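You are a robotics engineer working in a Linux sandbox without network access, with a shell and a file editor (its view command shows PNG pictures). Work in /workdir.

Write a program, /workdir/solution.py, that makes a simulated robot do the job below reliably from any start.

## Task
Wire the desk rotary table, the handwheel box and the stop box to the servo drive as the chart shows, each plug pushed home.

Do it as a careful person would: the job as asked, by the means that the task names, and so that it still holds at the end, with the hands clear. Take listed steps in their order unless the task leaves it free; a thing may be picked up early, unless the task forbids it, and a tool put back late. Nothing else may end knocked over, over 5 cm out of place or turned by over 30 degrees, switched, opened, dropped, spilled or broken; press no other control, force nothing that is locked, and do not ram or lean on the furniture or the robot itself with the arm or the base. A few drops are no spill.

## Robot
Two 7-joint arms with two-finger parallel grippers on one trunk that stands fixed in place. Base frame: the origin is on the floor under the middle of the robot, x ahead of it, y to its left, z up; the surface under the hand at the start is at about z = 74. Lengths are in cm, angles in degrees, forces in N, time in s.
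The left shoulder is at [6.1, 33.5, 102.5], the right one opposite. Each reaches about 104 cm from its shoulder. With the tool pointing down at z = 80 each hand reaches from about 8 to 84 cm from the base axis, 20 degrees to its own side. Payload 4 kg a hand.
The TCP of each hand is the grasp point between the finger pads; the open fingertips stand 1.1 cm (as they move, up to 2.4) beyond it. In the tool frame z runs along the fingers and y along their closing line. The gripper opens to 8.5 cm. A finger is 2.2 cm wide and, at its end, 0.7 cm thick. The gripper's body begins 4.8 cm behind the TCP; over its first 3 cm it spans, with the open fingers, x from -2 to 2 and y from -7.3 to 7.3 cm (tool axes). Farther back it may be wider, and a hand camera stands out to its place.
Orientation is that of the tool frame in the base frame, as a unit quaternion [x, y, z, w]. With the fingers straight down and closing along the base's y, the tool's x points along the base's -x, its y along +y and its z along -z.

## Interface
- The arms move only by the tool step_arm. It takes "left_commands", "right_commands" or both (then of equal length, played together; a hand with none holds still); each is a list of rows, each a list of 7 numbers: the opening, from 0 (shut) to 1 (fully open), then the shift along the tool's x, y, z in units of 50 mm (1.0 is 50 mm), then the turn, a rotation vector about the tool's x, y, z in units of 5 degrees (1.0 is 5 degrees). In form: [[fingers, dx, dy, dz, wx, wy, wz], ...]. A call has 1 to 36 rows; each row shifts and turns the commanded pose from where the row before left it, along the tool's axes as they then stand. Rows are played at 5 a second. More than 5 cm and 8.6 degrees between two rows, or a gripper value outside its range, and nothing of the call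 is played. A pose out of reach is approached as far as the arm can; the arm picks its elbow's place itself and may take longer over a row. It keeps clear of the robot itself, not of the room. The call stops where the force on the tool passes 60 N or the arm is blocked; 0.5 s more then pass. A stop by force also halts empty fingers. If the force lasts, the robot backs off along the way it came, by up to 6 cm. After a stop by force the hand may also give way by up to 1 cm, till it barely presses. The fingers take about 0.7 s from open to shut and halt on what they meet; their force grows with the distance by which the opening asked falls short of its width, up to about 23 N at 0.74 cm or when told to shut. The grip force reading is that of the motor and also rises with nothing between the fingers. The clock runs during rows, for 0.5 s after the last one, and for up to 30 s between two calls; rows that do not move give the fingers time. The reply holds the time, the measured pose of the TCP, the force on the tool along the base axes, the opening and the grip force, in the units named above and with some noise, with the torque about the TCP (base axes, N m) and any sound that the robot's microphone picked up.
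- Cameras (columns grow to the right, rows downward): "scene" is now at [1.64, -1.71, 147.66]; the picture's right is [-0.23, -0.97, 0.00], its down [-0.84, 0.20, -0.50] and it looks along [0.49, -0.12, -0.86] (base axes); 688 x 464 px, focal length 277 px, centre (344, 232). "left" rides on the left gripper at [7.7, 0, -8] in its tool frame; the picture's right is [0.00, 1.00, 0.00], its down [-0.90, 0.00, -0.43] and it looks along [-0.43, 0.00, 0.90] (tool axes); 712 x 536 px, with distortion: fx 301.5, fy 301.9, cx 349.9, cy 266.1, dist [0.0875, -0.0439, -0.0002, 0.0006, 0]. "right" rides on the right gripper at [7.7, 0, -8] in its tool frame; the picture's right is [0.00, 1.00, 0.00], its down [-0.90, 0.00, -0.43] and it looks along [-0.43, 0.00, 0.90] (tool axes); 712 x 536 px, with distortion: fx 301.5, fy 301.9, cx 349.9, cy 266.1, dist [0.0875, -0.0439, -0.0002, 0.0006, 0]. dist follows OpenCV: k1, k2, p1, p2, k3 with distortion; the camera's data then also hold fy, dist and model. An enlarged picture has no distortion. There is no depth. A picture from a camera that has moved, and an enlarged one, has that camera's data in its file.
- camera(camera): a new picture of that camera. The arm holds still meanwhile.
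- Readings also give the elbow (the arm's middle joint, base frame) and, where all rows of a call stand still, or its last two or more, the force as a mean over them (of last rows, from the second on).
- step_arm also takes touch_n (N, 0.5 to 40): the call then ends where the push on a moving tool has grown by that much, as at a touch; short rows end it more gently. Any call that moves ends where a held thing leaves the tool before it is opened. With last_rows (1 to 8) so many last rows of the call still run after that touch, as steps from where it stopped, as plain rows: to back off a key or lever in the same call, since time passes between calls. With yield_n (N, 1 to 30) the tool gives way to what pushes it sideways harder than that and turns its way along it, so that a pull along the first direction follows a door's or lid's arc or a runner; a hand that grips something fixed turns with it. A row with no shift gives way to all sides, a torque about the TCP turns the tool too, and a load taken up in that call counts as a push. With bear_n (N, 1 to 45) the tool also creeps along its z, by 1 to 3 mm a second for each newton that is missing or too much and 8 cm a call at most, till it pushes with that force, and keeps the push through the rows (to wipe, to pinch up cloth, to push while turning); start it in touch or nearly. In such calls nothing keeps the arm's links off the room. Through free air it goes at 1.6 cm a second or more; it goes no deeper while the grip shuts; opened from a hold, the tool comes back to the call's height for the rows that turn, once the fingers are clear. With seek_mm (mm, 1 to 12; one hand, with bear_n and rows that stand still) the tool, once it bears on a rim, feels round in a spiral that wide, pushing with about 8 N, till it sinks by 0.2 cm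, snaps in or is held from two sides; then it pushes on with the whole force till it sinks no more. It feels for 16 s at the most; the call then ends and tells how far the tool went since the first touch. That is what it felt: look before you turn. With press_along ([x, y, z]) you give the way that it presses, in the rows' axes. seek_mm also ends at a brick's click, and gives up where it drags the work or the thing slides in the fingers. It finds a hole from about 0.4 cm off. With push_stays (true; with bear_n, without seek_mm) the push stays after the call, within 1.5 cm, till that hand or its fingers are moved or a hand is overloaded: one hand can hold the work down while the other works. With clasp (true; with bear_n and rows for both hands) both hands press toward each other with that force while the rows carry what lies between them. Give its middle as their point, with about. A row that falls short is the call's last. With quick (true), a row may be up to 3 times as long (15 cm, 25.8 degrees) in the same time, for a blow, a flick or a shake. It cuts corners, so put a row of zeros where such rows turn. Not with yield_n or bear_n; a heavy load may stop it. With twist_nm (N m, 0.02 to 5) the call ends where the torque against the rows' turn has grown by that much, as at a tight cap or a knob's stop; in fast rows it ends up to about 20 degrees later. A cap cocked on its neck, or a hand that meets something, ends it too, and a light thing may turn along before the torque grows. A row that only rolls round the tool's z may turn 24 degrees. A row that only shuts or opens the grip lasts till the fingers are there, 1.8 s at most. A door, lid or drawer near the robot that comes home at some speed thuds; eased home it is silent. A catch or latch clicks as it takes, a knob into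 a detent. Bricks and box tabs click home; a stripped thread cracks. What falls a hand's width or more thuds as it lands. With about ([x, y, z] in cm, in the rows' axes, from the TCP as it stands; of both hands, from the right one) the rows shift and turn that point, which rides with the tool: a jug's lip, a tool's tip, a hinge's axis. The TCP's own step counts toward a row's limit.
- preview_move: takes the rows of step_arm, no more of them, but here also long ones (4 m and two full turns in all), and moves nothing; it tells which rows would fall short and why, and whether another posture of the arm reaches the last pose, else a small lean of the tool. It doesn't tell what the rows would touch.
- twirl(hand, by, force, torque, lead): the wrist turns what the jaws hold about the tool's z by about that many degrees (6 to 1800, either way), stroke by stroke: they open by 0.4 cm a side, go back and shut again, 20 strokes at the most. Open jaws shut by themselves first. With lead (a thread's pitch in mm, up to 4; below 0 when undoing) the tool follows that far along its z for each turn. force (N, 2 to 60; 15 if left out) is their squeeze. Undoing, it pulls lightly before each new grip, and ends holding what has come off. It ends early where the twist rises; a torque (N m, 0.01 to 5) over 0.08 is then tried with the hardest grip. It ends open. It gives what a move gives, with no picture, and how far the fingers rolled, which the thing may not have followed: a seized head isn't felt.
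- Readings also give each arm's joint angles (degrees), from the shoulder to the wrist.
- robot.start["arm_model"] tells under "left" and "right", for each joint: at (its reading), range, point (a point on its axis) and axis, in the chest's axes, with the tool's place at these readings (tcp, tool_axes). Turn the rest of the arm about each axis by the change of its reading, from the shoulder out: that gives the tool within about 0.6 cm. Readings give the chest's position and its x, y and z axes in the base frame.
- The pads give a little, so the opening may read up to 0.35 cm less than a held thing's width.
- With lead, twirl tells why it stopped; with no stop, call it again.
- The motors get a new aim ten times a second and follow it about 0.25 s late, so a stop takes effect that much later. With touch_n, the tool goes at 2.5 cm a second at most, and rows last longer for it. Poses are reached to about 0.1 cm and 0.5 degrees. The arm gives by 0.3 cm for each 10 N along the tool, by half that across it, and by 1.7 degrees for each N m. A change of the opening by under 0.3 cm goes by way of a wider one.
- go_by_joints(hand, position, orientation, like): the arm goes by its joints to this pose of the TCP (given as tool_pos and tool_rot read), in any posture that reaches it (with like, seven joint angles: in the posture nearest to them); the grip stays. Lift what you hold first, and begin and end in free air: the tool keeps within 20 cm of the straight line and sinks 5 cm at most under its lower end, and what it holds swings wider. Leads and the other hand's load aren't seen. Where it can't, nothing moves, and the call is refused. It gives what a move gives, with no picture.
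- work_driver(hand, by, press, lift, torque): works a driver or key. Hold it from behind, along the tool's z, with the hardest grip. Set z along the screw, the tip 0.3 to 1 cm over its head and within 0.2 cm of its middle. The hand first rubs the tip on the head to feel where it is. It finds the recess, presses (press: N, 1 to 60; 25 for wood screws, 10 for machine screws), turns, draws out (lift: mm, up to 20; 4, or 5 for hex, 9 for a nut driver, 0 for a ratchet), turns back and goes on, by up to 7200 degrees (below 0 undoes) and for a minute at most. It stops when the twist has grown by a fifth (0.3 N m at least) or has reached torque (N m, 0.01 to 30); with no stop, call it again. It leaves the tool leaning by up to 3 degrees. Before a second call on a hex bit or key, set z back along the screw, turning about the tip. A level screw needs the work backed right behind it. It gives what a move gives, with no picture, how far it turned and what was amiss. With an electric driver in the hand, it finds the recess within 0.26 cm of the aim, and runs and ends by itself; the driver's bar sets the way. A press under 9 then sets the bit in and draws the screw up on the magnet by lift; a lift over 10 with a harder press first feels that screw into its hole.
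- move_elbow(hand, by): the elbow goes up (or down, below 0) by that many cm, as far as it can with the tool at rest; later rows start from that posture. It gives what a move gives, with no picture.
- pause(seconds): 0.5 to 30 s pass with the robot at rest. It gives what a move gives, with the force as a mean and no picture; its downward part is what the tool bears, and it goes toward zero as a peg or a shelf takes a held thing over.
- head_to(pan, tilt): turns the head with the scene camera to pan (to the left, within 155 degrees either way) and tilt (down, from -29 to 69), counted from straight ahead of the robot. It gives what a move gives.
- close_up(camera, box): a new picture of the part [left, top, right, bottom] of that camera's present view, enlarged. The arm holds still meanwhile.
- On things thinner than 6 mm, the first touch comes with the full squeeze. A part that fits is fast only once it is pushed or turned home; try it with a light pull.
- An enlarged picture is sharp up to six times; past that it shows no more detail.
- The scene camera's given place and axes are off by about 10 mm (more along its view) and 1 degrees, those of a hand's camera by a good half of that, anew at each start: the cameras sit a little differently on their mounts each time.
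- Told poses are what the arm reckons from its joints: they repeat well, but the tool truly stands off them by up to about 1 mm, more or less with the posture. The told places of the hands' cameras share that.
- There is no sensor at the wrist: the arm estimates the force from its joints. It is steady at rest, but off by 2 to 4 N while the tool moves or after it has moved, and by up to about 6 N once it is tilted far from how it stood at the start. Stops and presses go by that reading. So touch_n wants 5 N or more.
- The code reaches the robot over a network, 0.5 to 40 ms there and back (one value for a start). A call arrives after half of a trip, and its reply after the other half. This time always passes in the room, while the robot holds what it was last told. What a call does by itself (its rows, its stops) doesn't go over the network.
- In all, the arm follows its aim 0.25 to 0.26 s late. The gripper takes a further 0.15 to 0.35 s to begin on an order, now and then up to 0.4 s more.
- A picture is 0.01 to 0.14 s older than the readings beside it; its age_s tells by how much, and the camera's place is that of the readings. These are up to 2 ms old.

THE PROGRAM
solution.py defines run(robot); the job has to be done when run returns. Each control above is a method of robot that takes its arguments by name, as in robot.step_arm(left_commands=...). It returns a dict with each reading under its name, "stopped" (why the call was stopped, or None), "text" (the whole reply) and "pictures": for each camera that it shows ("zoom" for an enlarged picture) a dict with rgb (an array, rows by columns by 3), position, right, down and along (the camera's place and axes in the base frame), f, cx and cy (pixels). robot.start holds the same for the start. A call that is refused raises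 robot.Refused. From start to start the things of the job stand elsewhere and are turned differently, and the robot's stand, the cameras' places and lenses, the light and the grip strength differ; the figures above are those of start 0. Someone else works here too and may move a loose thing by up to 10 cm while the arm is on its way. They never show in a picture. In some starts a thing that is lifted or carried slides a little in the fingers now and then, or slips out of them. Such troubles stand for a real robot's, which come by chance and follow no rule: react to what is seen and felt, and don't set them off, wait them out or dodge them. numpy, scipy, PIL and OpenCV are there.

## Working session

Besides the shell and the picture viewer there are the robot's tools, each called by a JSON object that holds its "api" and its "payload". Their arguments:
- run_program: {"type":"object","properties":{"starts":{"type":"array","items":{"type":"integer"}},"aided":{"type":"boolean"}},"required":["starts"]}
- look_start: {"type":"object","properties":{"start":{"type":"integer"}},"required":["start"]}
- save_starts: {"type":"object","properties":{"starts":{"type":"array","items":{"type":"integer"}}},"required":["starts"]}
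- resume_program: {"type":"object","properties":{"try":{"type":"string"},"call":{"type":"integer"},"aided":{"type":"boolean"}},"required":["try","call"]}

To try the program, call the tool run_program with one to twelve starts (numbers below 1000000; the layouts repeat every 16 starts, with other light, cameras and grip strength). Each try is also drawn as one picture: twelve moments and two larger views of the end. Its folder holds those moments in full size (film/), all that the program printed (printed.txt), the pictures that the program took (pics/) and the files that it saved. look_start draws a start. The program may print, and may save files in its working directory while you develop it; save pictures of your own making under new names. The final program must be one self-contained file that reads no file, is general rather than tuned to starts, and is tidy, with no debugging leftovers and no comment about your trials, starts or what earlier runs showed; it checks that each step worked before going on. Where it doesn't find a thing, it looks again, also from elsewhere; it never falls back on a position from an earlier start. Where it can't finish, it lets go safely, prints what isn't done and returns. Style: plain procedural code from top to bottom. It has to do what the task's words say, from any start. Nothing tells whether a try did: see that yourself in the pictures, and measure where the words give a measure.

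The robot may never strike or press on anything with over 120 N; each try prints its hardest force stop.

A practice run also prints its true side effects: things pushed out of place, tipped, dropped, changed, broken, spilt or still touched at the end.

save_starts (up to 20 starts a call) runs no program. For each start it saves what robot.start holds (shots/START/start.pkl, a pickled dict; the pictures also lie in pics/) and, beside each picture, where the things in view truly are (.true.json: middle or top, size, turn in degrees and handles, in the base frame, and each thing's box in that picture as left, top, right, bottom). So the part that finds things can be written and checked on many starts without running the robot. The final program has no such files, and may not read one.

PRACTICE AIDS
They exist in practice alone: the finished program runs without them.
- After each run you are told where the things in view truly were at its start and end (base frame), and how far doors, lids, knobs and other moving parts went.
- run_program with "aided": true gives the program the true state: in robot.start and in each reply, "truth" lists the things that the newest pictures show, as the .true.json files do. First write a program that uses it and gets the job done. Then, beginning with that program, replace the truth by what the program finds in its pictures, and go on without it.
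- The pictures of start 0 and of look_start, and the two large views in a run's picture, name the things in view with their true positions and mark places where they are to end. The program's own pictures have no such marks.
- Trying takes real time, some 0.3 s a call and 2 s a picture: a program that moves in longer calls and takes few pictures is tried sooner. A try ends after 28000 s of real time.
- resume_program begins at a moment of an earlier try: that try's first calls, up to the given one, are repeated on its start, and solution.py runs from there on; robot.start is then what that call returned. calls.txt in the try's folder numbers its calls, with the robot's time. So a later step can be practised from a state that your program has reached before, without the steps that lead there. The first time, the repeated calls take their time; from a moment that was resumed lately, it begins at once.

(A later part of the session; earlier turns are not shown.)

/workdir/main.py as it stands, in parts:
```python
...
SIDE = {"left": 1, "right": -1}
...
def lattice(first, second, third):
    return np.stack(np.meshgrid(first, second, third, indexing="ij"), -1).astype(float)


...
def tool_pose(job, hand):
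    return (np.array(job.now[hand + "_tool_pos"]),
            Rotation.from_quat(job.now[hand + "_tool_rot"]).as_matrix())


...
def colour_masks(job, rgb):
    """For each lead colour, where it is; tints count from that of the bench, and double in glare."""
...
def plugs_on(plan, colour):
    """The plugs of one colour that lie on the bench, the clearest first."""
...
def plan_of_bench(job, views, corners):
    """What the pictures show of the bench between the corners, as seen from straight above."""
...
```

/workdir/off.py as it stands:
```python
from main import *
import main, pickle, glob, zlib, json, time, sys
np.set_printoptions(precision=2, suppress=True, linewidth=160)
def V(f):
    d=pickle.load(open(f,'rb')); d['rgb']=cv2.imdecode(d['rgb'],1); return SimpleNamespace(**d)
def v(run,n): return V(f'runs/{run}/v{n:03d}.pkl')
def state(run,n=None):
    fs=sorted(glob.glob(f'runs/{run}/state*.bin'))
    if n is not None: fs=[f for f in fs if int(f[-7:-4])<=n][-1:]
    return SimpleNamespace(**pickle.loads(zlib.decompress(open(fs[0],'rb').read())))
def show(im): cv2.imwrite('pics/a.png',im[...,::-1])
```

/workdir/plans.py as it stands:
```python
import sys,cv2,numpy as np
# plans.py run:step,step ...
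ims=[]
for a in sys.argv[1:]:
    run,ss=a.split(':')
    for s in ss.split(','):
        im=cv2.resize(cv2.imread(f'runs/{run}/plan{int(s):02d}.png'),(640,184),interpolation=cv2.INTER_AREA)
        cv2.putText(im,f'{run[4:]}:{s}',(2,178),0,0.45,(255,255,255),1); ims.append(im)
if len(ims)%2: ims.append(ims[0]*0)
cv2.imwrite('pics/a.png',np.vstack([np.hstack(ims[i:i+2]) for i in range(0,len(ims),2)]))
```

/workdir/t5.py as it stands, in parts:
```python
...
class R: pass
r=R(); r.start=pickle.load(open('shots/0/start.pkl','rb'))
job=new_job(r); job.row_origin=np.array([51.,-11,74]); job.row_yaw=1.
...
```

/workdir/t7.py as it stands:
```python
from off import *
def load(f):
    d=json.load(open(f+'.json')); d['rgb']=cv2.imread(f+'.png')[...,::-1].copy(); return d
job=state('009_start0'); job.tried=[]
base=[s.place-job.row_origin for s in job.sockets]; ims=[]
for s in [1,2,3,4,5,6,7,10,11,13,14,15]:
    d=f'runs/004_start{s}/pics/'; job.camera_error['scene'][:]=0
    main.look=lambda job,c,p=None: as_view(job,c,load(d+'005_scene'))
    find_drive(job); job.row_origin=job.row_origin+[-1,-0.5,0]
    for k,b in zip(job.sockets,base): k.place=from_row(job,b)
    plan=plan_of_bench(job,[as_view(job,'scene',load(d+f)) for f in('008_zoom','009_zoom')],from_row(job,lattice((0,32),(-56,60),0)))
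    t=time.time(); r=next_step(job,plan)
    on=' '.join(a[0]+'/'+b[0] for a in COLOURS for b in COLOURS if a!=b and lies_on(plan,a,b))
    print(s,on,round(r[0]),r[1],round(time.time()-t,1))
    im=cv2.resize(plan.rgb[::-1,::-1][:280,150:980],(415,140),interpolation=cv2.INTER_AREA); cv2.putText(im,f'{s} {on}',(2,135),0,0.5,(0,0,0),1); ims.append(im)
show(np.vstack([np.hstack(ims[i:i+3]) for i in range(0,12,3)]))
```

{"api": "run_program", "payload": {"starts": [0,5,10,11], "aided": true}}

```text
start 0: the program ran to its end; ended at 490 s after 367 calls; force stops 0; side effects: none; picture: runs/010_start0/film.png
truly, at the start (base frame, cm): orange lead middle [43.0, -11.6, 74.3]; orange plug middle [46.2, 10.4, 74.7], turned -9.0 degrees; orange plug middle [41.6, -33.7, 74.7], turned 1.0 degrees; green lead middle [40.3, -1.5, 74.3]; green plug middle [45.2, 20.2, 74.7], turned -13.0 degrees; green plug middle [35.7, -23.2, 74.7], turned -13.0 degrees; blue lead middle [39.1, -18.7, 74.3]; blue plug middle [39.8, 3.5, 74.7], turned 77.0 degrees; blue plug middle [38.9, -40.9, 74.7], turned 2.0 degrees; yellow lead middle [27.9, -21.8, 74.3]; yellow plug middle [29.9, 0.4, 74.7], turned -5.0 degrees; yellow plug middle [26.1, -43.9, 74.7], turned -5.0 degrees; wiring chart middle [70.5, -7.4, 91.4], turned -80.0 degrees; motor cover middle [49.0, 46.5, 75.0], turned -70.0 degrees
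truly, at the end (base frame, cm): orange lead middle [37.2, 3.5, 76.0]; orange plug middle [47.7, 15.1, 78.2], turned -135.0 degrees; orange plug middle [47.7, -8.0, 78.2], turned 3.0 degrees; green lead middle [36.0, 3.4, 76.2]; green plug middle [47.7, 8.9, 78.2], turned 34.0 degrees; green plug middle [47.7, -2.0, 78.2], turned 25.0 degrees; blue lead middle [36.0, -25.1, 76.0]; blue plug middle [47.7, -20.0, 78.2], turned 124.0 degrees; blue plug middle [47.7, -30.5, 78.1], turned 0.0 degrees; yellow lead middle [34.6, -25.3, 75.5]; yellow plug middle [47.7, -14.0, 78.1], turned 178.0 degrees; yellow plug middle [38.1, -44.1, 74.7], turned 30.0 degrees; magnet rotor middle [31.5, 50.0, 76.1], turned -90.0 degrees; new disc middle [39.5, -76.0, 76.2], turned -90.0 degrees; motor stator middle [42.5, 71.0, 77.6], turned -90.0 degrees; disc carrier middle [39.5, -76.0, 75.1], turned -90.0 degrees
cut

start 5: the program ran to its end; ended at 528 s after 346 calls; force stops 0; side effects: none; picture: runs/010_start5/film.png
truly, at the start (base frame, cm): orange lead middle [60.9, 5.1, 74.3]; orange plug middle [60.6, 27.3, 74.7], turned 1.0 degrees; orange plug middle [61.4, -17.1, 74.7], turned 1.0 degrees; green lead middle [52.9, 6.9, 74.3]; green plug middle [49.9, 28.7, 74.7], turned 10.0 degrees; green plug middle [57.0, -14.9, 74.7], turned 11.0 degrees; blue lead middle [46.7, -16.2, 74.3]; blue plug middle [46.5, 6.0, 74.7], turned 1.0 degrees; blue plug middle [47.2, -38.4, 74.7], turned 1.0 degrees; yellow lead middle [50.4, -2.7, 74.3]; yellow plug middle [48.0, 19.2, 74.7], turned 0.0 degrees; yellow plug middle [55.4, -24.2, 74.7], turned 11.0 degrees
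truly, at the end (base frame, cm): orange lead middle [52.3, 8.4, 75.9]; orange plug middle [62.7, 20.1, 78.2], turned -176.0 degrees; orange plug middle [62.7, -3.0, 78.2], turned -88.0 degrees; green lead middle [51.0, 8.3, 76.3]; green plug middle [62.6, 13.9, 78.3], turned -8.0 degrees; green plug middle [62.7, 3.0, 78.2], turned 136.0 degrees; blue lead middle [51.1, -41.6, 74.3]; blue plug middle [55.1, -20.7, 74.8], turned 165.0 degrees; blue plug middle [55.8, -62.1, 74.8], turned 26.0 degrees; yellow lead middle [49.8, -20.4, 75.4]; yellow plug middle [62.7, -9.0, 78.2], turned 94.0 degrees; yellow plug middle [53.5, -39.2, 74.8], turned 33.0 degrees; magnet rotor middle [46.5, 55.0, 76.1], turned -90.0 degrees; cracked disc middle [44.5, -79.0, 74.8], turned -90.0 degrees; new disc middle [54.5, -71.0, 76.2], turned -90.0 degrees; disc carrier middle [54.5, -71.0, 75.1], turned -90.0 degrees
cut

start 10: the program ran to its end; ended at 474 s after 317 calls; force stops 0; side effects: none; picture: runs/010_start10/film.png
truly, at the start (base frame, cm): orange lead middle [45.7, 3.7, 74.3]; orange plug middle [46.6, 25.8, 74.8], turned 85.0 degrees; orange plug middle [44.8, -18.5, 74.7], turned -3.0 degrees; green lead middle [47.8, 22.6, 74.3]; green plug middle [54.5, 43.8, 74.7], turned -19.0 degrees; green plug middle [41.2, 1.3, 74.7], turned -19.0 degrees; blue lead middle [35.7, 13.9, 74.3]; blue plug middle [33.5, 35.9, 74.7], turned 6.0 degrees; blue plug middle [38.2, -8.2, 74.7], turned 6.0 degrees; yellow lead middle [31.4, -3.6, 74.3]; yellow plug middle [32.3, 18.5, 74.7], turned -3.0 degrees; yellow plug middle [30.7, -25.8, 74.7], turned -3.0 degrees; wiring chart middle [75.2, 19.2, 91.4], turned -83.0 degrees
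truly, at the end (base frame, cm): orange lead middle [42.1, 23.5, 76.6]; orange plug middle [52.7, 35.1, 78.2], turned -111.0 degrees; orange plug middle [52.7, 12.0, 78.2], turned 128.0 degrees; green lead middle [41.0, 23.7, 76.1]; green plug middle [52.7, 28.9, 78.2], turned -98.0 degrees; green plug middle [52.7, 18.0, 78.2], turned 92.0 degrees; blue lead middle [41.0, -5.1, 76.1]; blue plug middle [52.7, 0.0, 78.2], turned -180.0 degrees; blue plug middle [52.7, -10.5, 78.2], turned -16.0 degrees; yellow lead middle [39.5, -5.1, 75.5]; yellow plug middle [52.7, 6.0, 78.2], turned 147.0 degrees; yellow plug middle [42.8, -24.0, 74.7], turned 29.0 degrees; cracked disc middle [34.5, -64.0, 74.8], turned -90.0 degrees; new disc middle [44.5, -56.0, 76.2], turned -90.0 degrees; magnet rotor middle [36.5, 70.0, 76.1], turned -90.0 degrees; disc carrier middle [44.5, -56.0, 75.1], turned -90.0 degrees
cut

start 11: the program ran to its end; ended at 483 s after 337 calls; force stops 0; side effects: none; picture: runs/010_start11/film.png
truly, at the start (base frame, cm): orange lead middle [43.3, -15.7, 74.3]; orange plug middle [43.1, 6.4, 74.8], turned 89.0 degrees; orange plug middle [44.5, -37.7, 74.7], turned 1.0 degrees; green lead middle [38.6, 10.4, 74.5]; green plug middle [33.6, 31.6, 74.7], turned 16.0 degrees; green plug middle [47.5, -9.6, 74.8], turned 114.0 degrees; blue lead middle [44.5, -2.3, 74.4]; blue plug middle [44.8, 19.7, 74.7], turned 1.0 degrees; blue plug middle [46.1, -24.3, 74.7], turned 7.0 degrees; yellow lead middle [28.1, -7.9, 74.3]; yellow plug middle [30.9, 14.1, 74.7], turned -8.0 degrees; yellow plug middle [25.4, -30.0, 74.7], turned -8.0 degrees; wiring chart middle [69.2, -6.3, 91.4], turned -92.0 degrees
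truly, at the end (base frame, cm): orange lead middle [37.2, 8.6, 76.0]; orange plug middle [47.7, 20.1, 78.2], turned -124.0 degrees; orange plug middle [47.7, -3.0, 78.2], turned 43.0 degrees; green lead middle [36.0, 8.3, 76.1]; green plug middle [47.7, 13.9, 78.2], turned -109.0 degrees; green plug middle [47.7, 3.0, 78.2], turned 84.0 degrees; blue lead middle [36.0, -20.1, 76.0]; blue plug middle [47.7, -15.0, 78.2], turned -97.0 degrees; blue plug middle [47.7, -25.5, 78.2], turned -31.0 degrees; yellow lead middle [34.6, -20.2, 75.5]; yellow plug middle [47.7, -9.0, 78.2], turned -141.0 degrees; yellow plug middle [37.9, -39.1, 74.7], turned 28.0 degrees; magnet rotor middle [31.5, 55.0, 76.1], turned -90.0 degrees; new disc middle [39.5, -71.0, 76.2], turned -90.0 degrees; disc carrier middle [39.5, -71.0, 75.1], turned -90.0 degrees; motor cover middle [49.0, 51.5, 75.0], turned -70.0 degrees
cut
```

```bash
cd /workdir; python3 sm.py 010_start0 010_start5 010_start10 010_start11; awk '/^STEP 15 /,/^STEP 16 /' runs/010_start10/log.txt | tail -n +11 | cut -c1-200
```

```text
== 010_start0

1@27 MOVE-y22 R(26,-44,-90)r-5p0 c4 L(30,0,84) c1 lay(28,-58) lay(28,-14)
2@48 MOVE-b23 L(40,3,86) c5 R(39,-41,-86) c0 lay(31,-20) lay(36,-63)
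3@69 MOVE-g26 L(45,20,68)r-15p0 c11 R(36,-23,-102) c0 lay(37,40) lay(25,-2)
4@90 MOVE-o29 L(46,10,78)r-25p0 c18 R(42,-34,-86) c0 lay(40,35) lay(31,-8)
5@111 WIRE-g1 R(25,-2,-102) c1 L(37,40,68) c0 push+ push+
6@145 WIRE-o1 R(31,-8,-98) c1 L(40,35,70) c0 push+ push+
7@180 WIRE-b2 L(31,-20,92) c1 R(36,-64,-80) c1 push+ push+
8@214 WIRE-y1 L(28,-14,80) c1 R(29,-58,-82) c0 push+ FAIL lay(38,-44)
9@245 WIRE-y25 R(38,-44,-60) c0 FAIL lay(38,-44)
10@261 WIRE-y50 R(38,-44,-60) c0 FAIL lay(38,-44)
11@277 WIRE-y75 R(38,-44,-60) c0 FAIL lay(38,-44)
12@293 WIRE-y100 R(38,-44,-60) c0 FAIL lay(38,-44)
13@309 WIRE-y125 R(38,-44,-58) c0 FAIL lay(38,-44)
14@325 FREE-y150 R(38,-44,-60) c0 lay(38,-44)
15@338 WIRE-y150 R(38,-44,-60) c0 FAIL lay(38,-44)
16@354 FREE-y175 R(38,-44,-60) c0 lay(38,-44)
17@367
== 010_start5

1@27 MOVE-g20 R(57,-15,-78) c0 L(50,29,98) c0 lay(39,3) lay(39,47)
2@48 MOVE-y21 R(56,-24,-72) c1 L(48,19,90) c0 lay(43,-54) lay(39,-11)
3@69 MOVE-b20 L(47,6,86) c1 R(47,-38,-86) c0 lay(46,-15) lay(55,-57)
4@90 WIRE-g1 R(40,3,-86) c1 L(40,47,86) c0 push+ push- FAIL lay(53,33)
5@128 WIRE-g25 L(53,33,58) c0 push+
6@148 MOVE-o45 L(60,27,90) c1 lay(53,41)
7@161 WIRE-o12 R(60,-3,-82)r15p0 c12 L(53,41,90) c0 push+ push+
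8@195 FREE-b65 L(46,-15,98) c1 lay(48,-15)
9@208 FREE-b90 L(48,-15,94) c1 lay(51,-15)
10@221 WIRE-y91 L(40,-11,98) c1 R(43,-54,-86) c0 push+ FAIL lay(47,-41)
11@252 FREE-b115 R~(51,-19,-84) c0 lay(53,-23)
12@265 WIRE-y115 R(47,-41,-76) c0 FAIL lay(55,-41)
13@281 WIRE-b131 R(56,-62,-66) c1 push- FAIL lay(56,-62)
14@304 FREE-b140 L(52,-19,76) c27 lay(55,-21)
15@317 WIRE-y142 R(55,-47,-90) c2 FAIL lay(53,-39)
16@333 FREE-y150 R(53,-39,-62) c0 lay(53,-39)
17@346
== 010_start10

1@27 MOVE-y20 L(32,18,86) c0 R(31,-26,-92) c0 lay(30,4) lay(38,-39)
2@48 MOVE-b20 R(38,-8,-82) c1 L(34,36,96) c0 lay(45,-41) lay(36,2)
3@69 MOVE-o26 L(47,26,90) c11 R(45,-18,-90) c0 lay(45,53) lay(30,12)
4@90 WIRE-b41 L(36,5,100) c1 NOPICK
5@96 MOVE-b51 L(36,5,100) c13 NOPICK
6@102 FREE-g65 L~(47,25,61) c0 lay(40,18)
7@115 WIRE-g19 L(50,36,54)r-15p0 c11 R(41,-5,-74) c9 push+ push+
8@149 WIRE-o1 R(30,12,-106) c1 L(45,53,66) c0 push+ push+
9@183 WIRE-b50 L(36,5,100) c25 NOPICK
10@191 WIRE-b87 L(36,5,100) c37 NOPICK
11@197 FREE-b65 L~(37,1,103) c1 lay(40,1)
12@210 MOVE-b70 L(39,5,98) c1 R(44,-39,-80) c0 lay(44,0) lay(44,-43)
13@231 WIRE-b76 L(44,0,86) c1 R(43,-44,-90) c0 push+ push+
14@265 WIRE-y1 L(30,4,98) c1 R(38,-39,-78) c0 push+ FAIL lay(43,-24)
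15@296 WIRE-y25 R(43,-24,-60) c0 FAIL lay(43,-24)
16@312 WIRE-y50 R(43,-24,-58) c0 NOPICK
17@317
== 010_start11

1@27 MOVE-y24 R(25,-30,-96)r-10p0 c7 L(31,14,82) c0 lay(27,-52) lay(27,-9)
2@48 MOVE-g35 R(47,-10,-64)r25p25 c30 NOPICK
3@53 MOVE-b64 R(46,-24,-78)r25p0 c18 lay(38,-58)
4@66 MOVE-g60 R(43,-20,-70)r10p0 c29 L(35,24,98) c0 lay(26,3) lay(37,45)
5@88 WIRE-b45 L(43,-14,78)r-5p0 c4 R(38,-57,-90) c0 push+ push+
6@122 WIRE-y41 L(27,-8,84) c1 R(27,-52,-90) c0 push+ FAIL lay(38,-39)
7@153 MOVE-o55 L(45,16,8) c0 lay(40,39)
8@166 WIRE-g7 R(36,9,-48) c7 L(38,46,50) c0 push+ push+
9@200 WIRE-o1 R(28,-3,-114) c1 L(40,39,86) c0 push+ push+
10@234 WIRE-y25 R(38,-39,-60) c0 FAIL lay(38,-39)
11@249 WIRE-y50 R(38,-39,-60) c0 FAIL lay(38,-39)
12@264 WIRE-y75 R(38,-39,-60) c0 FAIL lay(38,-39)
13@279 WIRE-y100 R(38,-39,-60) c0 FAIL lay(38,-39)
14@294 WIRE-y125 R(38,-39,-60) c0 FAIL lay(38,-39)
15@309 FREE-y150 R(38,-39,-60) c0 lay(38,-39)
16@322 WIRE-y150 R(38,-39,-60) c0 FAIL lay(38,-39)
17@337
    . 305 453.00 r [42.79 -23.69 76.44] F [-0.10 -0.20 1.30] w 1.44   
  picked {colour=yellow place=[-0.49 -0.00 1.70] dip=0}
    . 306 455.90 r [48.57 -20.58 80.89] F [-0.40 -1.10 0.60] w 1.44   
    . 307 457.10 r [49.90 -20.73 79.94] F [-1.10 -0.50 -0.20] w 1.44   
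   fit [0.03 0.00 0.09 -32.15] 0.91
  hold 308 {colour=yellow place=[0.03 0.00 0.09] dip=-32.15} true [[[-0.39 -0.08 1.74] 90]]
  plugged False
  lay [42.95 -23.95 74.74] -64.98
    . 309 460.60 r [42.70 -23.44 77.61] F [0.60 -0.20 -0.10] w 1.44   
    . 310 461.90 r [42.70 -23.49 76.57] F [0.40 -0.80 -0.30] w 1.44 {'touch_n': 7}  
    . 311 463.20 r [42.70 -23.49 76.58] F [0.30 -0.80 0.20] w 2.42   
    . 312 466.90 l [27.00 56.02 97.96] F [0.50 0.20 -0.10] w 2.80   
    . 312 466.90 r [27.09 -55.90 97.97] F [0.70 -1.60 2.40] w 2.42   
STEP 16 call 312 cpu 25.91
```

```bash
cd /workdir && cat > views.py <<'EOF'
from off import *
ims=[]
for a in sys.argv[1:]:
    run,ss=a.split(':')
    for s in ss.split(','):
        im=v(run,int(s)).rgb; k=min(420/im.shape[1],316/im.shape[0]); im=cv2.resize(im,None,fx=k,fy=k,interpolation=cv2.INTER_AREA)
        c=np.zeros((316,420,3),np.uint8); c[:im.shape[0],:im.shape[1]]=im[:316,:420]; cv2.putText(c,f'{run[4:]}:{s}',(2,12),0,0.45,(255,0,255),1); ims.append(c)
while len(ims)%3: ims.append(ims[0]*0)
cv2.imwrite('pics/b.png',np.vstack([np.hstack(ims[i:i+3]) for i in range(0,len(ims),3)])[...,::-1])
EOF
cat > st.sh <<'EOF'
awk "/^STEP $2 /,/^STEP $(($2+1)) /" runs/$1/log.txt | sed 's/the force on the tool changed by as much.\{0,12\}/TOUCH/; s/colour=//g; s/place=//g; s/ ([a-z]* hand)//' | cut -c1-190
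EOF
chmod +x st.sh; ./st.sh 010_start10 4; ./st.sh 010_start10 9 | head -12; ./st.sh 010_start10 16 | head -7; ./st.sh 010_start11 2 | head -7; ./st.sh 010_start5 4 | tail -22|head -16
```

```text
STEP 4 call 90 cpu 8.59
  survey o(44.9,53.2,66) o(30.4,12.1,-106) g(41.3,1.5,-104) b(36.3,5.4,100) b(44.3,-38.1,-78) y(30.3,4.2,98) y(37.7,-39.3,-78)
  next wire blue 40.65
  pick {hand=left position=[36.42 4.91 76.42] attitude=[100 0 0] opening=2.34 cost=0.57 bite=0.72 thing={blue [36.34 5.40 74.74] yaw=100 score=1.39}}
    . 93 137.60 l [36.57 4.84 87.49] F [0.00 -0.10 -0.90] w 2.34   
   local 94 [{blue [36.26 5.26 74.74] yaw=100 score=1.47}] [[[36.20 5.50 74.80] 90]]
    . 95 138.70 l [36.46 5.00 82.00] F [0.30 0.60 -1.20] w 2.34   
  picked None
    . 96 142.80 l [27.12 55.81 98.04] F [-0.60 0.30 -0.80] w 2.34   
    . 96 142.80 r [27.00 -55.98 97.96] F [-1.20 1.30 0.10] w 2.42   
STEP 5 call 96 cpu 9.58
STEP 9 call 183 cpu 15.59
  survey b(36.3,5.4,100) b(44.3,-38.1,-78) y(30.3,4.2,98) y(37.7,-39.3,-78)
  next wire blue 49.65
  pick {hand=left position=[36.42 4.94 76.42] attitude=[100 0 0] opening=2.34 cost=24.57 bite=0.72 thing={blue [36.33 5.43 74.74] yaw=100 score=1.39}}
    . 186 277.40 l [36.28 4.81 87.50] F [-1.30 -0.40 -0.50] w 2.31   
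   local 187 [{blue [36.25 5.27 74.74] yaw=102 score=1.47}] [[[36.20 5.50 74.80] 90]]
    . 188 279.70 l [36.40 5.05 80.91] F [0.80 -0.20 -0.20] w 2.31   
   local 189 [{blue [36.24 5.33 74.74] yaw=102 score=1.46}] [[[36.20 5.50 74.80] 90]]
    . 190 280.50 l [36.41 5.07 80.92] F [-0.10 0.30 -0.10] w 2.31   
  picked None
    . 191 284.10 l [27.07 56.13 97.91] F [0.50 0.80 0.30] w 2.31   
    . 191 284.10 r [26.99 -55.96 98.06] F [-1.50 -1.40 1.70] w 2.80   
STEP 16 call 312 cpu 25.91
  survey y(42.8,-23.8,-58)
  next wire yellow 50.20
  pick {hand=right position=[42.49 -23.40 76.42] attitude=[-58 0 0] opening=2.34 cost=0.20 bite=0.72 thing={yellow [42.75 -23.83 74.74] yaw=-58 score=1.37}}
    . 315 470.50 r [42.37 -23.46 87.62] F [-0.60 0.60 -0.20] w 2.42   
   local 316 [] [[[42.80 -24.00 74.70] 90]]
  picked None
STEP 2 call 48 cpu 6.35
  survey o(43.1,6.2,90) o(44.5,-37.6,-86) g(33.6,31.4,104) g(47.4,-9.5,-64) b(44.9,19.5,90) b(46.2,-24.2,-78) y(27.0,-8.6,90) y(26.9,-52.4,-90)
  next move green 35.28
  pick {hand=right position=[45.68 -8.48 76.91] attitude=[-64 25 25] opening=2.04 cost=30.50 bite=-0.37 thing={green [47.36 -9.51 74.64] yaw=-64 score=1.37}}
    . 51 75.80 r [39.60 -6.03 85.96] F [-0.70 -0.40 0.20] w 2.04   
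   local 52 [{green [47.44 -9.53 74.64] yaw=-66 score=1.26}] [[[47.50 -9.60 74.80] 87]]
  picked None
  plugged True
    . 116 173.40 l [59.77 13.92 79.87] F [2.10 -0.10 -0.90] w 1.44   
   fit [-1.07 0.03 2.21 -2.99] 0.96
  hold 117 {green [-1.07 0.03 2.21] dip=-2.99} true [[[-0.72 -0.02 1.67] 90]]
   sight [0.00 0.00 -0.03]
    . 118 174.50 l [60.16 13.89 80.42] F [0.20 1.60 -0.20] w 1.44   
    . 119 176.80 l [60.88 13.87 80.45] F [0.20 -0.60 2.90] w 1.44 {'touch_n': 8} row 9: TOUCH
    . 120 178.60 l [60.97 13.88 80.42] F [-2.10 0.00 3.00] w 1.44 {'touch_n': 18} row 6: TOUCH
    . 121 181.30 l [61.69 13.83 79.84] F [0.60 -2.30 0.80] w 1.44 {'touch_n': 26} row 11: TOUCH
  push False end-aim [0.08 -0.06 -0.59]
    . 122 183.00 l [59.39 13.85 79.91] F [2.30 -0.30 0.20] w 1.44   
    . 123 184.00 l [59.37 13.93 80.36] F [0.20 1.00 1.90] w 1.44   
   fit [-0.01 0.02 1.82 -14.42] 0.97
  hold 124 {green [-0.01 0.02 1.82] dip=-14.42} true [[[-0.02 -0.03 1.56] 102]]
  plugged False
  lay [52.95 33.03 74.73] 64.99
```

```bash
cd /workdir && python3 views.py 010_start10:308,316,189 010_start5:117,124 010_start11:52; python3 - <<'EOF'
from off import *
for n in (94,187,189): u=v('010_start10',n).now; print(u['left_joint angles'],u['left_elbow'])
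EOF
sed -n '95p;190p' runs/010_start10/calls.txt | cut -c1-400; grep -h -A1 '^   fit' runs/010_start*/log.txt | grep -v '^--' | paste - - | sed 's/hold [0-9]* {colour=//; s/place=.*true//' | grep -v yellow | awk '{$1=$1};1' | sort -k7,7 | cut -c5-80; grep -h '^  push' runs/010_start*/log.txt | cut -c20- | paste -sd' '; grep -c seek_mm runs/010_start*/log.txt
```

```text
[175.6, -50.8, 103.2, 108.6, 54.3, 68.4, -12.6] [38.21, 34.2, 129.59]
[175.6, -51.0, 102.7, 108.9, 54.4, 68.6, -13.0] [38.31, 34.19, 129.5]
[175.4, -69.7, 94.6, 113.1, 72.6, 77.7, -27.9] [45.19, 34.91, 117.69]
95 138.7 s step_arm
190 280.5 s step_arm
[-0.64 0.04 1.97 -3.80] 0.97 blue [[[-0.51 0.07 1.70] 94]]
[-0.67 0.05 1.98 -0.19] 0.97 blue [[[-0.59 0.04 1.65] 90]]
[-0.68 -0.04 2.05 -0.11] 0.98 blue [[[-0.68 -0.03 1.82] 90]]
[-0.74 -0.01 1.96 -1.04] 0.96 blue [[[-0.52 -0.08 1.77] 90]]
[-0.76 -0.06 1.93 -0.51] 0.97 blue [[[-0.55 0.07 1.75] 90]]
[-0.84 0.03 1.90 -0.63] 0.97 blue [[[-0.77 -0.02 1.68] 90]]
[-1.08 0.08 2.31 -2.44] 0.95 blue [[[-0.65 -0.04 1.77] 90]]
[0.17 0.09 1.55 -58.85] 0.94 blue [[[0.03 -0.03 1.74] 97]]
[-0.01 0.02 1.82 -14.42] 0.97 green [[[-0.02 -0.03 1.56] 102]]
[-0.64 -0.07 1.99 -0.24] 0.94 green [[[-0.40 0.01 1.72] 90]]
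[-0.67 -0.05 2.12 -1.42] 0.96 green [[[-0.51 -0.03 1.69] 90]]
[-0.75 0.00 2.24 0.39] 0.96 green [[[-0.69 -0.15 2.12] 89]]
[-0.76 0.07 1.99 -0.81] 0.97 green [[[-0.62 0.01 1.69] 90]]
[-0.80 0.02 2.30 6.83] 0.93 green [[[-0.63 0.02 2.03] 90]]
[-0.84 0.04 2.29 -0.03] 0.95 green [[[-0.70 0.08 1.99] 90]]
[-0.89 0.02 2.13 -1.86] 0.96 green [[[-0.57 -0.02 1.76] 90]]
[-0.97 0.08 2.04 -1.59] 0.96 green [[[-0.62 0.06 1.68] 90]]
[-1.07 0.03 2.21 -2.99] 0.96 green [[[-0.72 -0.02 1.67] 90]]
[-0.47 0.05 1.70 -1.87] 0.98 orange [[[-0.57 -0.01 1.77] 93]]
[-0.47 0.06 1.75 0.20] 0.97 orange [[[-0.52 0.05 1.71] 90]]
[-0.52 -0.01 1.69 0.41] 0.97 orange [[[-0.55 -0.05 1.68] 90]]
[-0.58 -0.07 1.84 -2.95] 0.97 orange [[[-0.51 0.03 1.73] 93]]
[-0.59 0.01 1.81 -0.33] 0.97 orange [[[-0.66 0.00 1.77] 90]]
[-0.61 0.07 2.01 0.10] 0.97 orange [[[-0.54 0.02 2.03] 90]]
[-0.69 -0.05 1.79 -0.07] 0.97 orange [[[-0.78 -0.04 1.71] 90]]
[-0.78 0.02 1.93 -1.05] 0.97 orange [[[-0.65 -0.04 1.71] 90]]
 [0.04 -0.01 0.00]  [0.16 0.00 0.00]  [-0.03 0.03 0.01]  [0.17 0.00 -0.06]  [0.11 -0.01 -0.06]  [-0.13 0.00 -0.01]  [0.01 -0.01 -0.08]  [0.12 0.02 -0.00]  [0.03 0.02 -0.06]  [0.13 0.03 -0.01]  [0.01 -0.00 0.07]  [0.03 0.04 -0.03]  [0.16 0.02 -0.01]  [0.02 0.00 0.01]  [0.12 -0.02 -0.12]  [0.11 0.02 -0.02]  [0.00 0.02 -0.04]  [0.08 0.04 -0.05]  [-0.00 -0.03 -0.01]  [0.14 0.04 -0.02]  [0.05 -0.03 -0.03]  [0.16 0.01 -0.05] m [0.08 -0.06 -0.59]  [0.40 0.03 -0.25]  [0.14 0.05 -0.04]  [0.06 -0.00 -0.02]  [0.08 -0.00 0.00] m [0.10 -0.05 -0.40]
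runs/010_start0/log.txt:1
runs/010_start10/log.txt:0
runs/010_start11/log.txt:0
runs/010_start5/log.txt:1
```

View /workdir/pics/b.png

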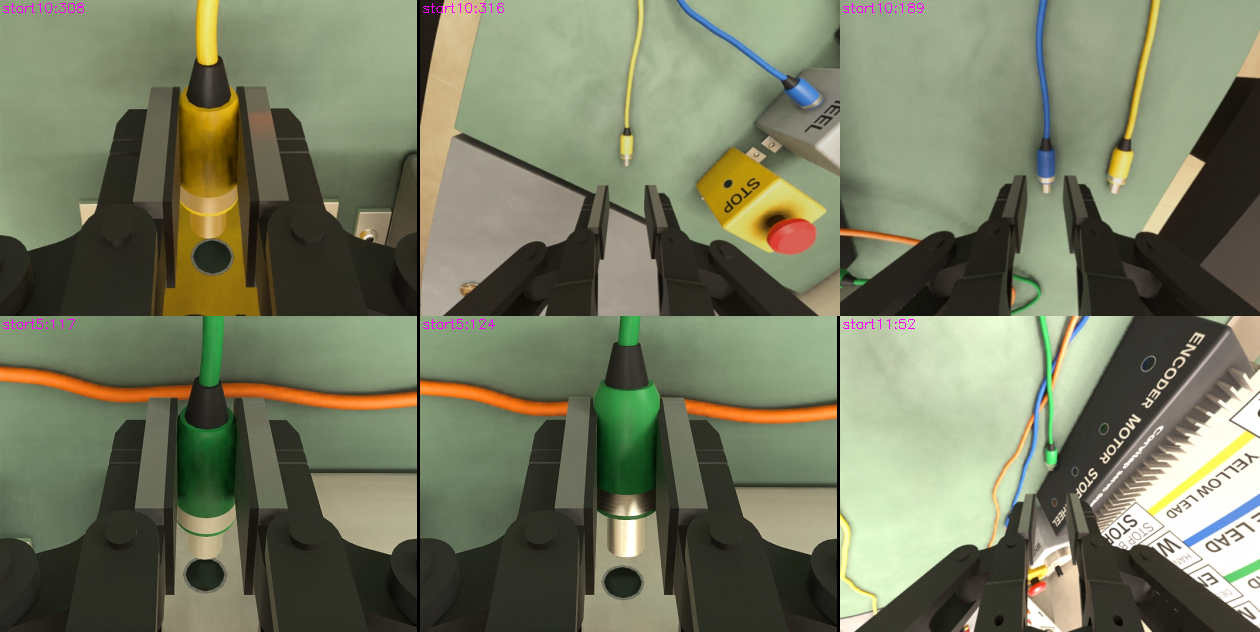

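```bash
cd /workdir
python3 - <<'EOF'
from off import *
st=pickle.load(open('shots/0/start.pkl','rb')); m=st['arm_model']['left']
print([j['range'] for j in (m['joints'] if 'joints' in m else m)])
for run in ('010_start0','010_start10'):
  for h in SIDE:
    o=[]
    for f in sorted(glob.glob(f'runs/{run}/v*.pkl'))[:62]:
        d=pickle.load(open(f,'rb')); j=d['now'][h+'_joint angles']; p=d['now'][h+'_tool_pos']
        s=f"({p[0]:.0f},{p[1]:.0f}):{j[0]:.0f},{j[1]:.0f},{j[2]:.0f}"
        if p[2]>84 and (not o or np.linalg.norm(np.subtract(p,last))>12): o.append(s); last=p
    print(run,h,' '.join(o))
job=state('010_start10',316)
plan=plan_of_bench(job,[v('010_start10',316)],np.array([42.8,-24,74.7])+lattice((-9,9),(-9,9),0)); print([(p.place,p.score) for p in plugs_on(plan,'yellow')])
show(np.hstack([plan.rgb,plan.masks['yellow'][...,None]*np.uint8([255,255,255]),colour_masks(job,plan.rgb)['yellow'][...,None]*np.uint8([255,255,255])])); print(plan.rgb[88,86:100:2], job.bench_tint, plan.rgb[40,40])
EOF
```

```text
Traceback (most recent call last):
  File "<stdin>", line 3, in <module>
TypeError: string indices must be integers, not 'str'
```

View /workdir/pics/a.png

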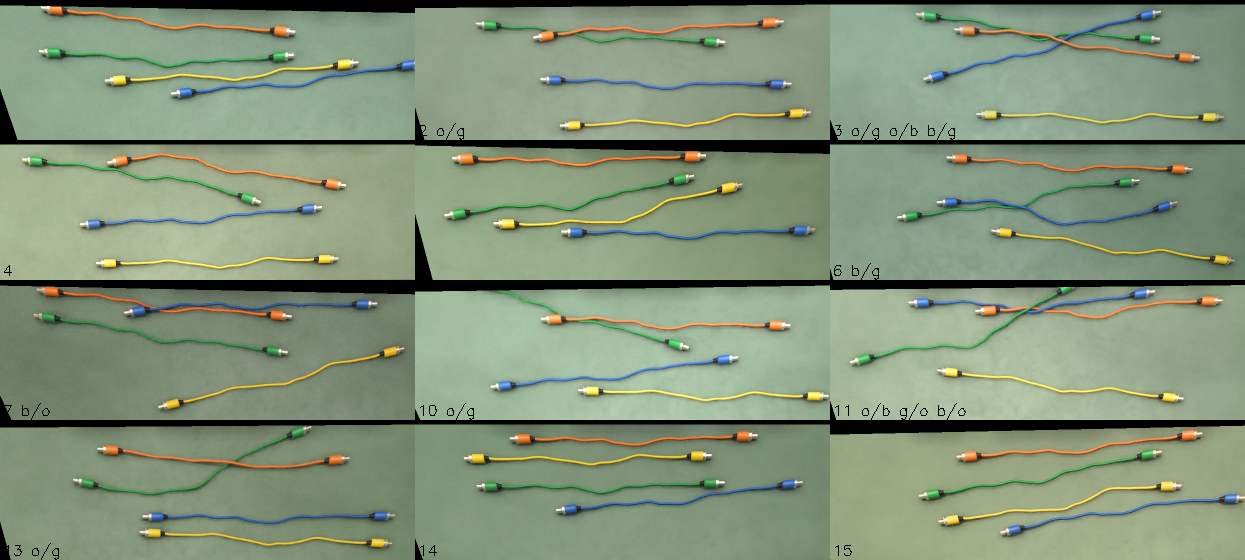

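```bash
cd /workdir && python3 - <<'EOF'
from off import *
for run in ('010_start0','010_start10'):
  for h in SIDE:
    o=[]
    for f in sorted(glob.glob(f'runs/{run}/v*.pkl'))[:62]:
        d=pickle.load(open(f,'rb')); j=d['now'][h+'_joint angles']; p=d['now'][h+'_tool_pos']
        s=f"({p[0]:.0f},{p[1]:.0f}):{j[0]:.0f},{j[1]:.0f},{j[2]:.0f}"
        if p[2]>84 and (not o or np.linalg.norm(np.subtract(p,last))>12): o.append(s); last=p
    print(run,h,' '.join(o))
d=v('010_start0',3).now; print(d['left_joint angles'],d['right_joint angles'],d['left_elbow'],d['right_elbow'])
job=state('010_start10',316)
plan=plan_of_bench(job,[v('010_start10',316)],np.array([42.8,-24,74.7])+lattice((-9,9),(-9,9),0)); print([(p.place,p.score) for p in plugs_on(plan,'yellow')])
print(plan.rgb[80:98:3,94].tolist(), job.bench_tint, plan.rgb[40,40], plan.masks['yellow'][80:98,94]*1)
EOF
```

```text
010_start0 left (27,56):-51,5,-4 (41,5):21,30,-26 (45,-8):38,41,-30 (27,56):-44,6,4 (30,-0):38,28,-23 (27,56):-34,5,15 (40,3):32,32,-14 (27,56):-23,6,28 (42,20):25,16,8 (27,56):-37,5,12 (40,11):62,20,25 (27,56):-56,5,-9 (36,39):-27,17,-18 (27,56):-60,6,-13 (40,34):-20,21,-22 (27,56):-70,6,-24 (31,-21):50,51,-31 (27,56):-95,10,-54
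010_start0 right (27,-56):-110,33,-93 (41,-24):-29,28,-59 (45,-11):5,30,-47 (27,-56):-82,8,-38 (27,-43):-36,12,-15 (27,-56):-70,6,-24 (39,-40):-10,19,3 (27,-56):-50,5,-3 (36,-23):36,17,21 (27,-56):61,-20,94 (42,-33):140,-28,130 (27,-56):88,-75,48 (25,-2):85,24,36 (27,-56):-16,5,35 (31,-8):45,20,1 (27,-56):-51,5,-3 (36,-63):-45,28,0 (27,-56):-73,7,-28
010_start10 left (27,56):-60,6,-13 (44,23):-6,24,-27 (48,10):25,26,-17 (27,56):-38,5,11 (32,18):26,15,-4 (27,56):62,-14,100 (34,35):135,-15,137 (27,56):88,-74,49 (47,25):142,-64,87 (27,56):78,-63,60 (37,5):176,-51,103 (27,56):88,-75,49 (36,5):175,-50,104 (27,56):89,-75,49 (47,25):144,-63,90 (27,56):85,-71,52 (47,37):116,-73,76 (27,56):77,-61,62 (45,53):107,-67,87 (27,56):76,-60,63 (36,5):176,-51,103 (27,56):88,-75,49
010_start10 right (27,-56):-37,5,12 (44,-7):24,30,-15 (48,6):40,40,-20 (27,-56):-35,5,13 (31,-25):23,10,8 (27,-56):-36,5,13 (38,-8):27,27,-15 (27,-56):-64,6,-17 (45,-18):13,28,-12 (27,-56):62,-12,103 (41,-5):75,40,57 (27,-56):3,6,56 (31,13):63,37,3 (27,-56):-41,4,7
[-51.2, 5.3, -3.7, 114.2, 0.3, 60.6, 167.3] [-110.5, 33.2, -92.6, 112.9, 35.2, 72.5, 125.3] [8.01, 36.29, 144.4] [-2.99, -53.69, 138.0]
[]
[[178, 162, 76], [222, 211, 89], [219, 217, 129], [219, 219, 163], [219, 219, 134], [220, 212, 97]] [-0.14 -0.16] [134 147 117] [1 1 1 1 1 0 0 0 0 0 0 0 0 0 1 1 1 1]
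```

```bash
cd /workdir && python3 plans.py 010_start11:3,4,5,6,7,8,9,10 010_start10:6,7,8,9; cat > solution.py <<'EOF'
def run(robot):
    r=robot.start; print(r['left_joint angles'])
    for k in range(2):
        try:
            r=robot.go_by_joints(hand='left',position=[30,60,90],orientation=r['left_tool_rot'],like=[-60,20,-15,110,5,50,150]); print(r['clock'],r['left_joint angles'],r['left_tool_pos']); break
        except robot.Refused as e: print(e)
        r=robot.move_elbow(hand='left',by=35); print(r['clock'],r['left_joint angles'])
EOF
```

```text
(no output)
```

View /workdir/pics/a.png

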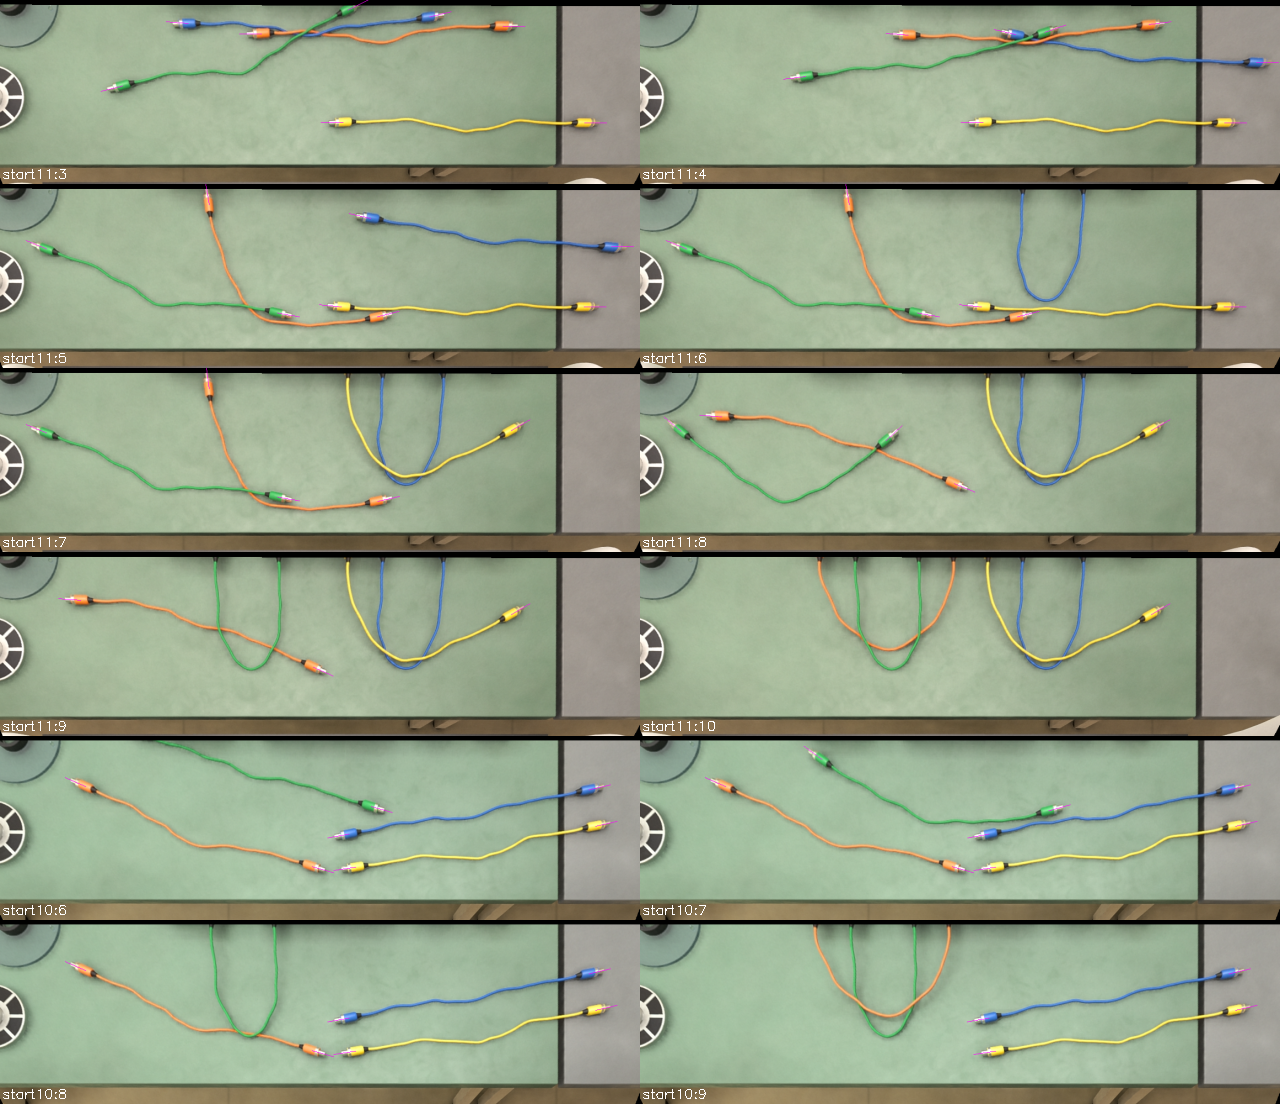

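{"api": "resume_program", "payload": {"try": "010_start10", "call": 96}}

```text
start 10: the program ran to its end; ended at 151 s after 1 calls; force stops 0; side effects: none; picture: runs/011_start10/film.png
truly, at the start (base frame, cm): orange lead middle [45.7, 3.7, 74.3]; orange plug middle [46.6, 25.8, 74.8], turned 85.0 degrees; orange plug middle [44.8, -18.5, 74.7], turned -3.0 degrees; green lead middle [47.8, 22.6, 74.3]; green plug middle [54.5, 43.8, 74.7], turned -19.0 degrees; green plug middle [41.2, 1.3, 74.7], turned -19.0 degrees; blue lead middle [35.7, 13.9, 74.3]; blue plug middle [33.5, 35.9, 74.7], turned 6.0 degrees; blue plug middle [38.2, -8.2, 74.7], turned 6.0 degrees; yellow lead middle [31.4, -3.6, 74.3]; yellow plug middle [32.3, 18.5, 74.7], turned -3.0 degrees; yellow plug middle [30.7, -25.8, 74.7], turned -3.0 degrees; wiring chart middle [75.2, 19.2, 91.4], turned -83.0 degrees
truly, at the end (base frame, cm): orange lead middle [36.4, 33.1, 74.3]; orange plug middle [44.9, 53.3, 74.7], turned -24.0 degrees; orange plug middle [30.4, 11.9, 74.7], turned -18.0 degrees; green lead middle [47.7, 22.5, 74.3]; green plug middle [54.5, 43.7, 74.8], turned -19.0 degrees; green plug middle [41.2, 1.3, 74.7], turned -20.0 degrees; blue lead middle [40.2, -16.4, 74.3]; blue plug middle [36.2, 5.5, 74.8], turned 10.0 degrees; blue plug middle [44.3, -38.2, 74.8], turned 9.0 degrees; yellow lead middle [33.4, -17.7, 74.3]; yellow plug middle [30.2, 4.2, 74.7], turned 9.0 degrees; yellow plug middle [37.7, -39.3, 74.8], turned 11.0 degrees; magnet rotor middle [36.5, 70.0, 76.1], turned -90.0 degrees; cracked disc middle [34.5, -64.0, 74.8], turned -90.0 degrees; new disc middle [44.5, -56.0, 76.2], turned -90.0 degrees; disc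 carrier middle [44.5, -56.0, 75.1], turned -90.0 degrees
[88.4, -74.6, 48.6, 115.7, 54.9, 117.2, 81.3]
150.9 [-62.2, 19.1, -16.9, 114.7, 7.1, 46.7, 161.4] [29.97, 60.04, 90.02]
```

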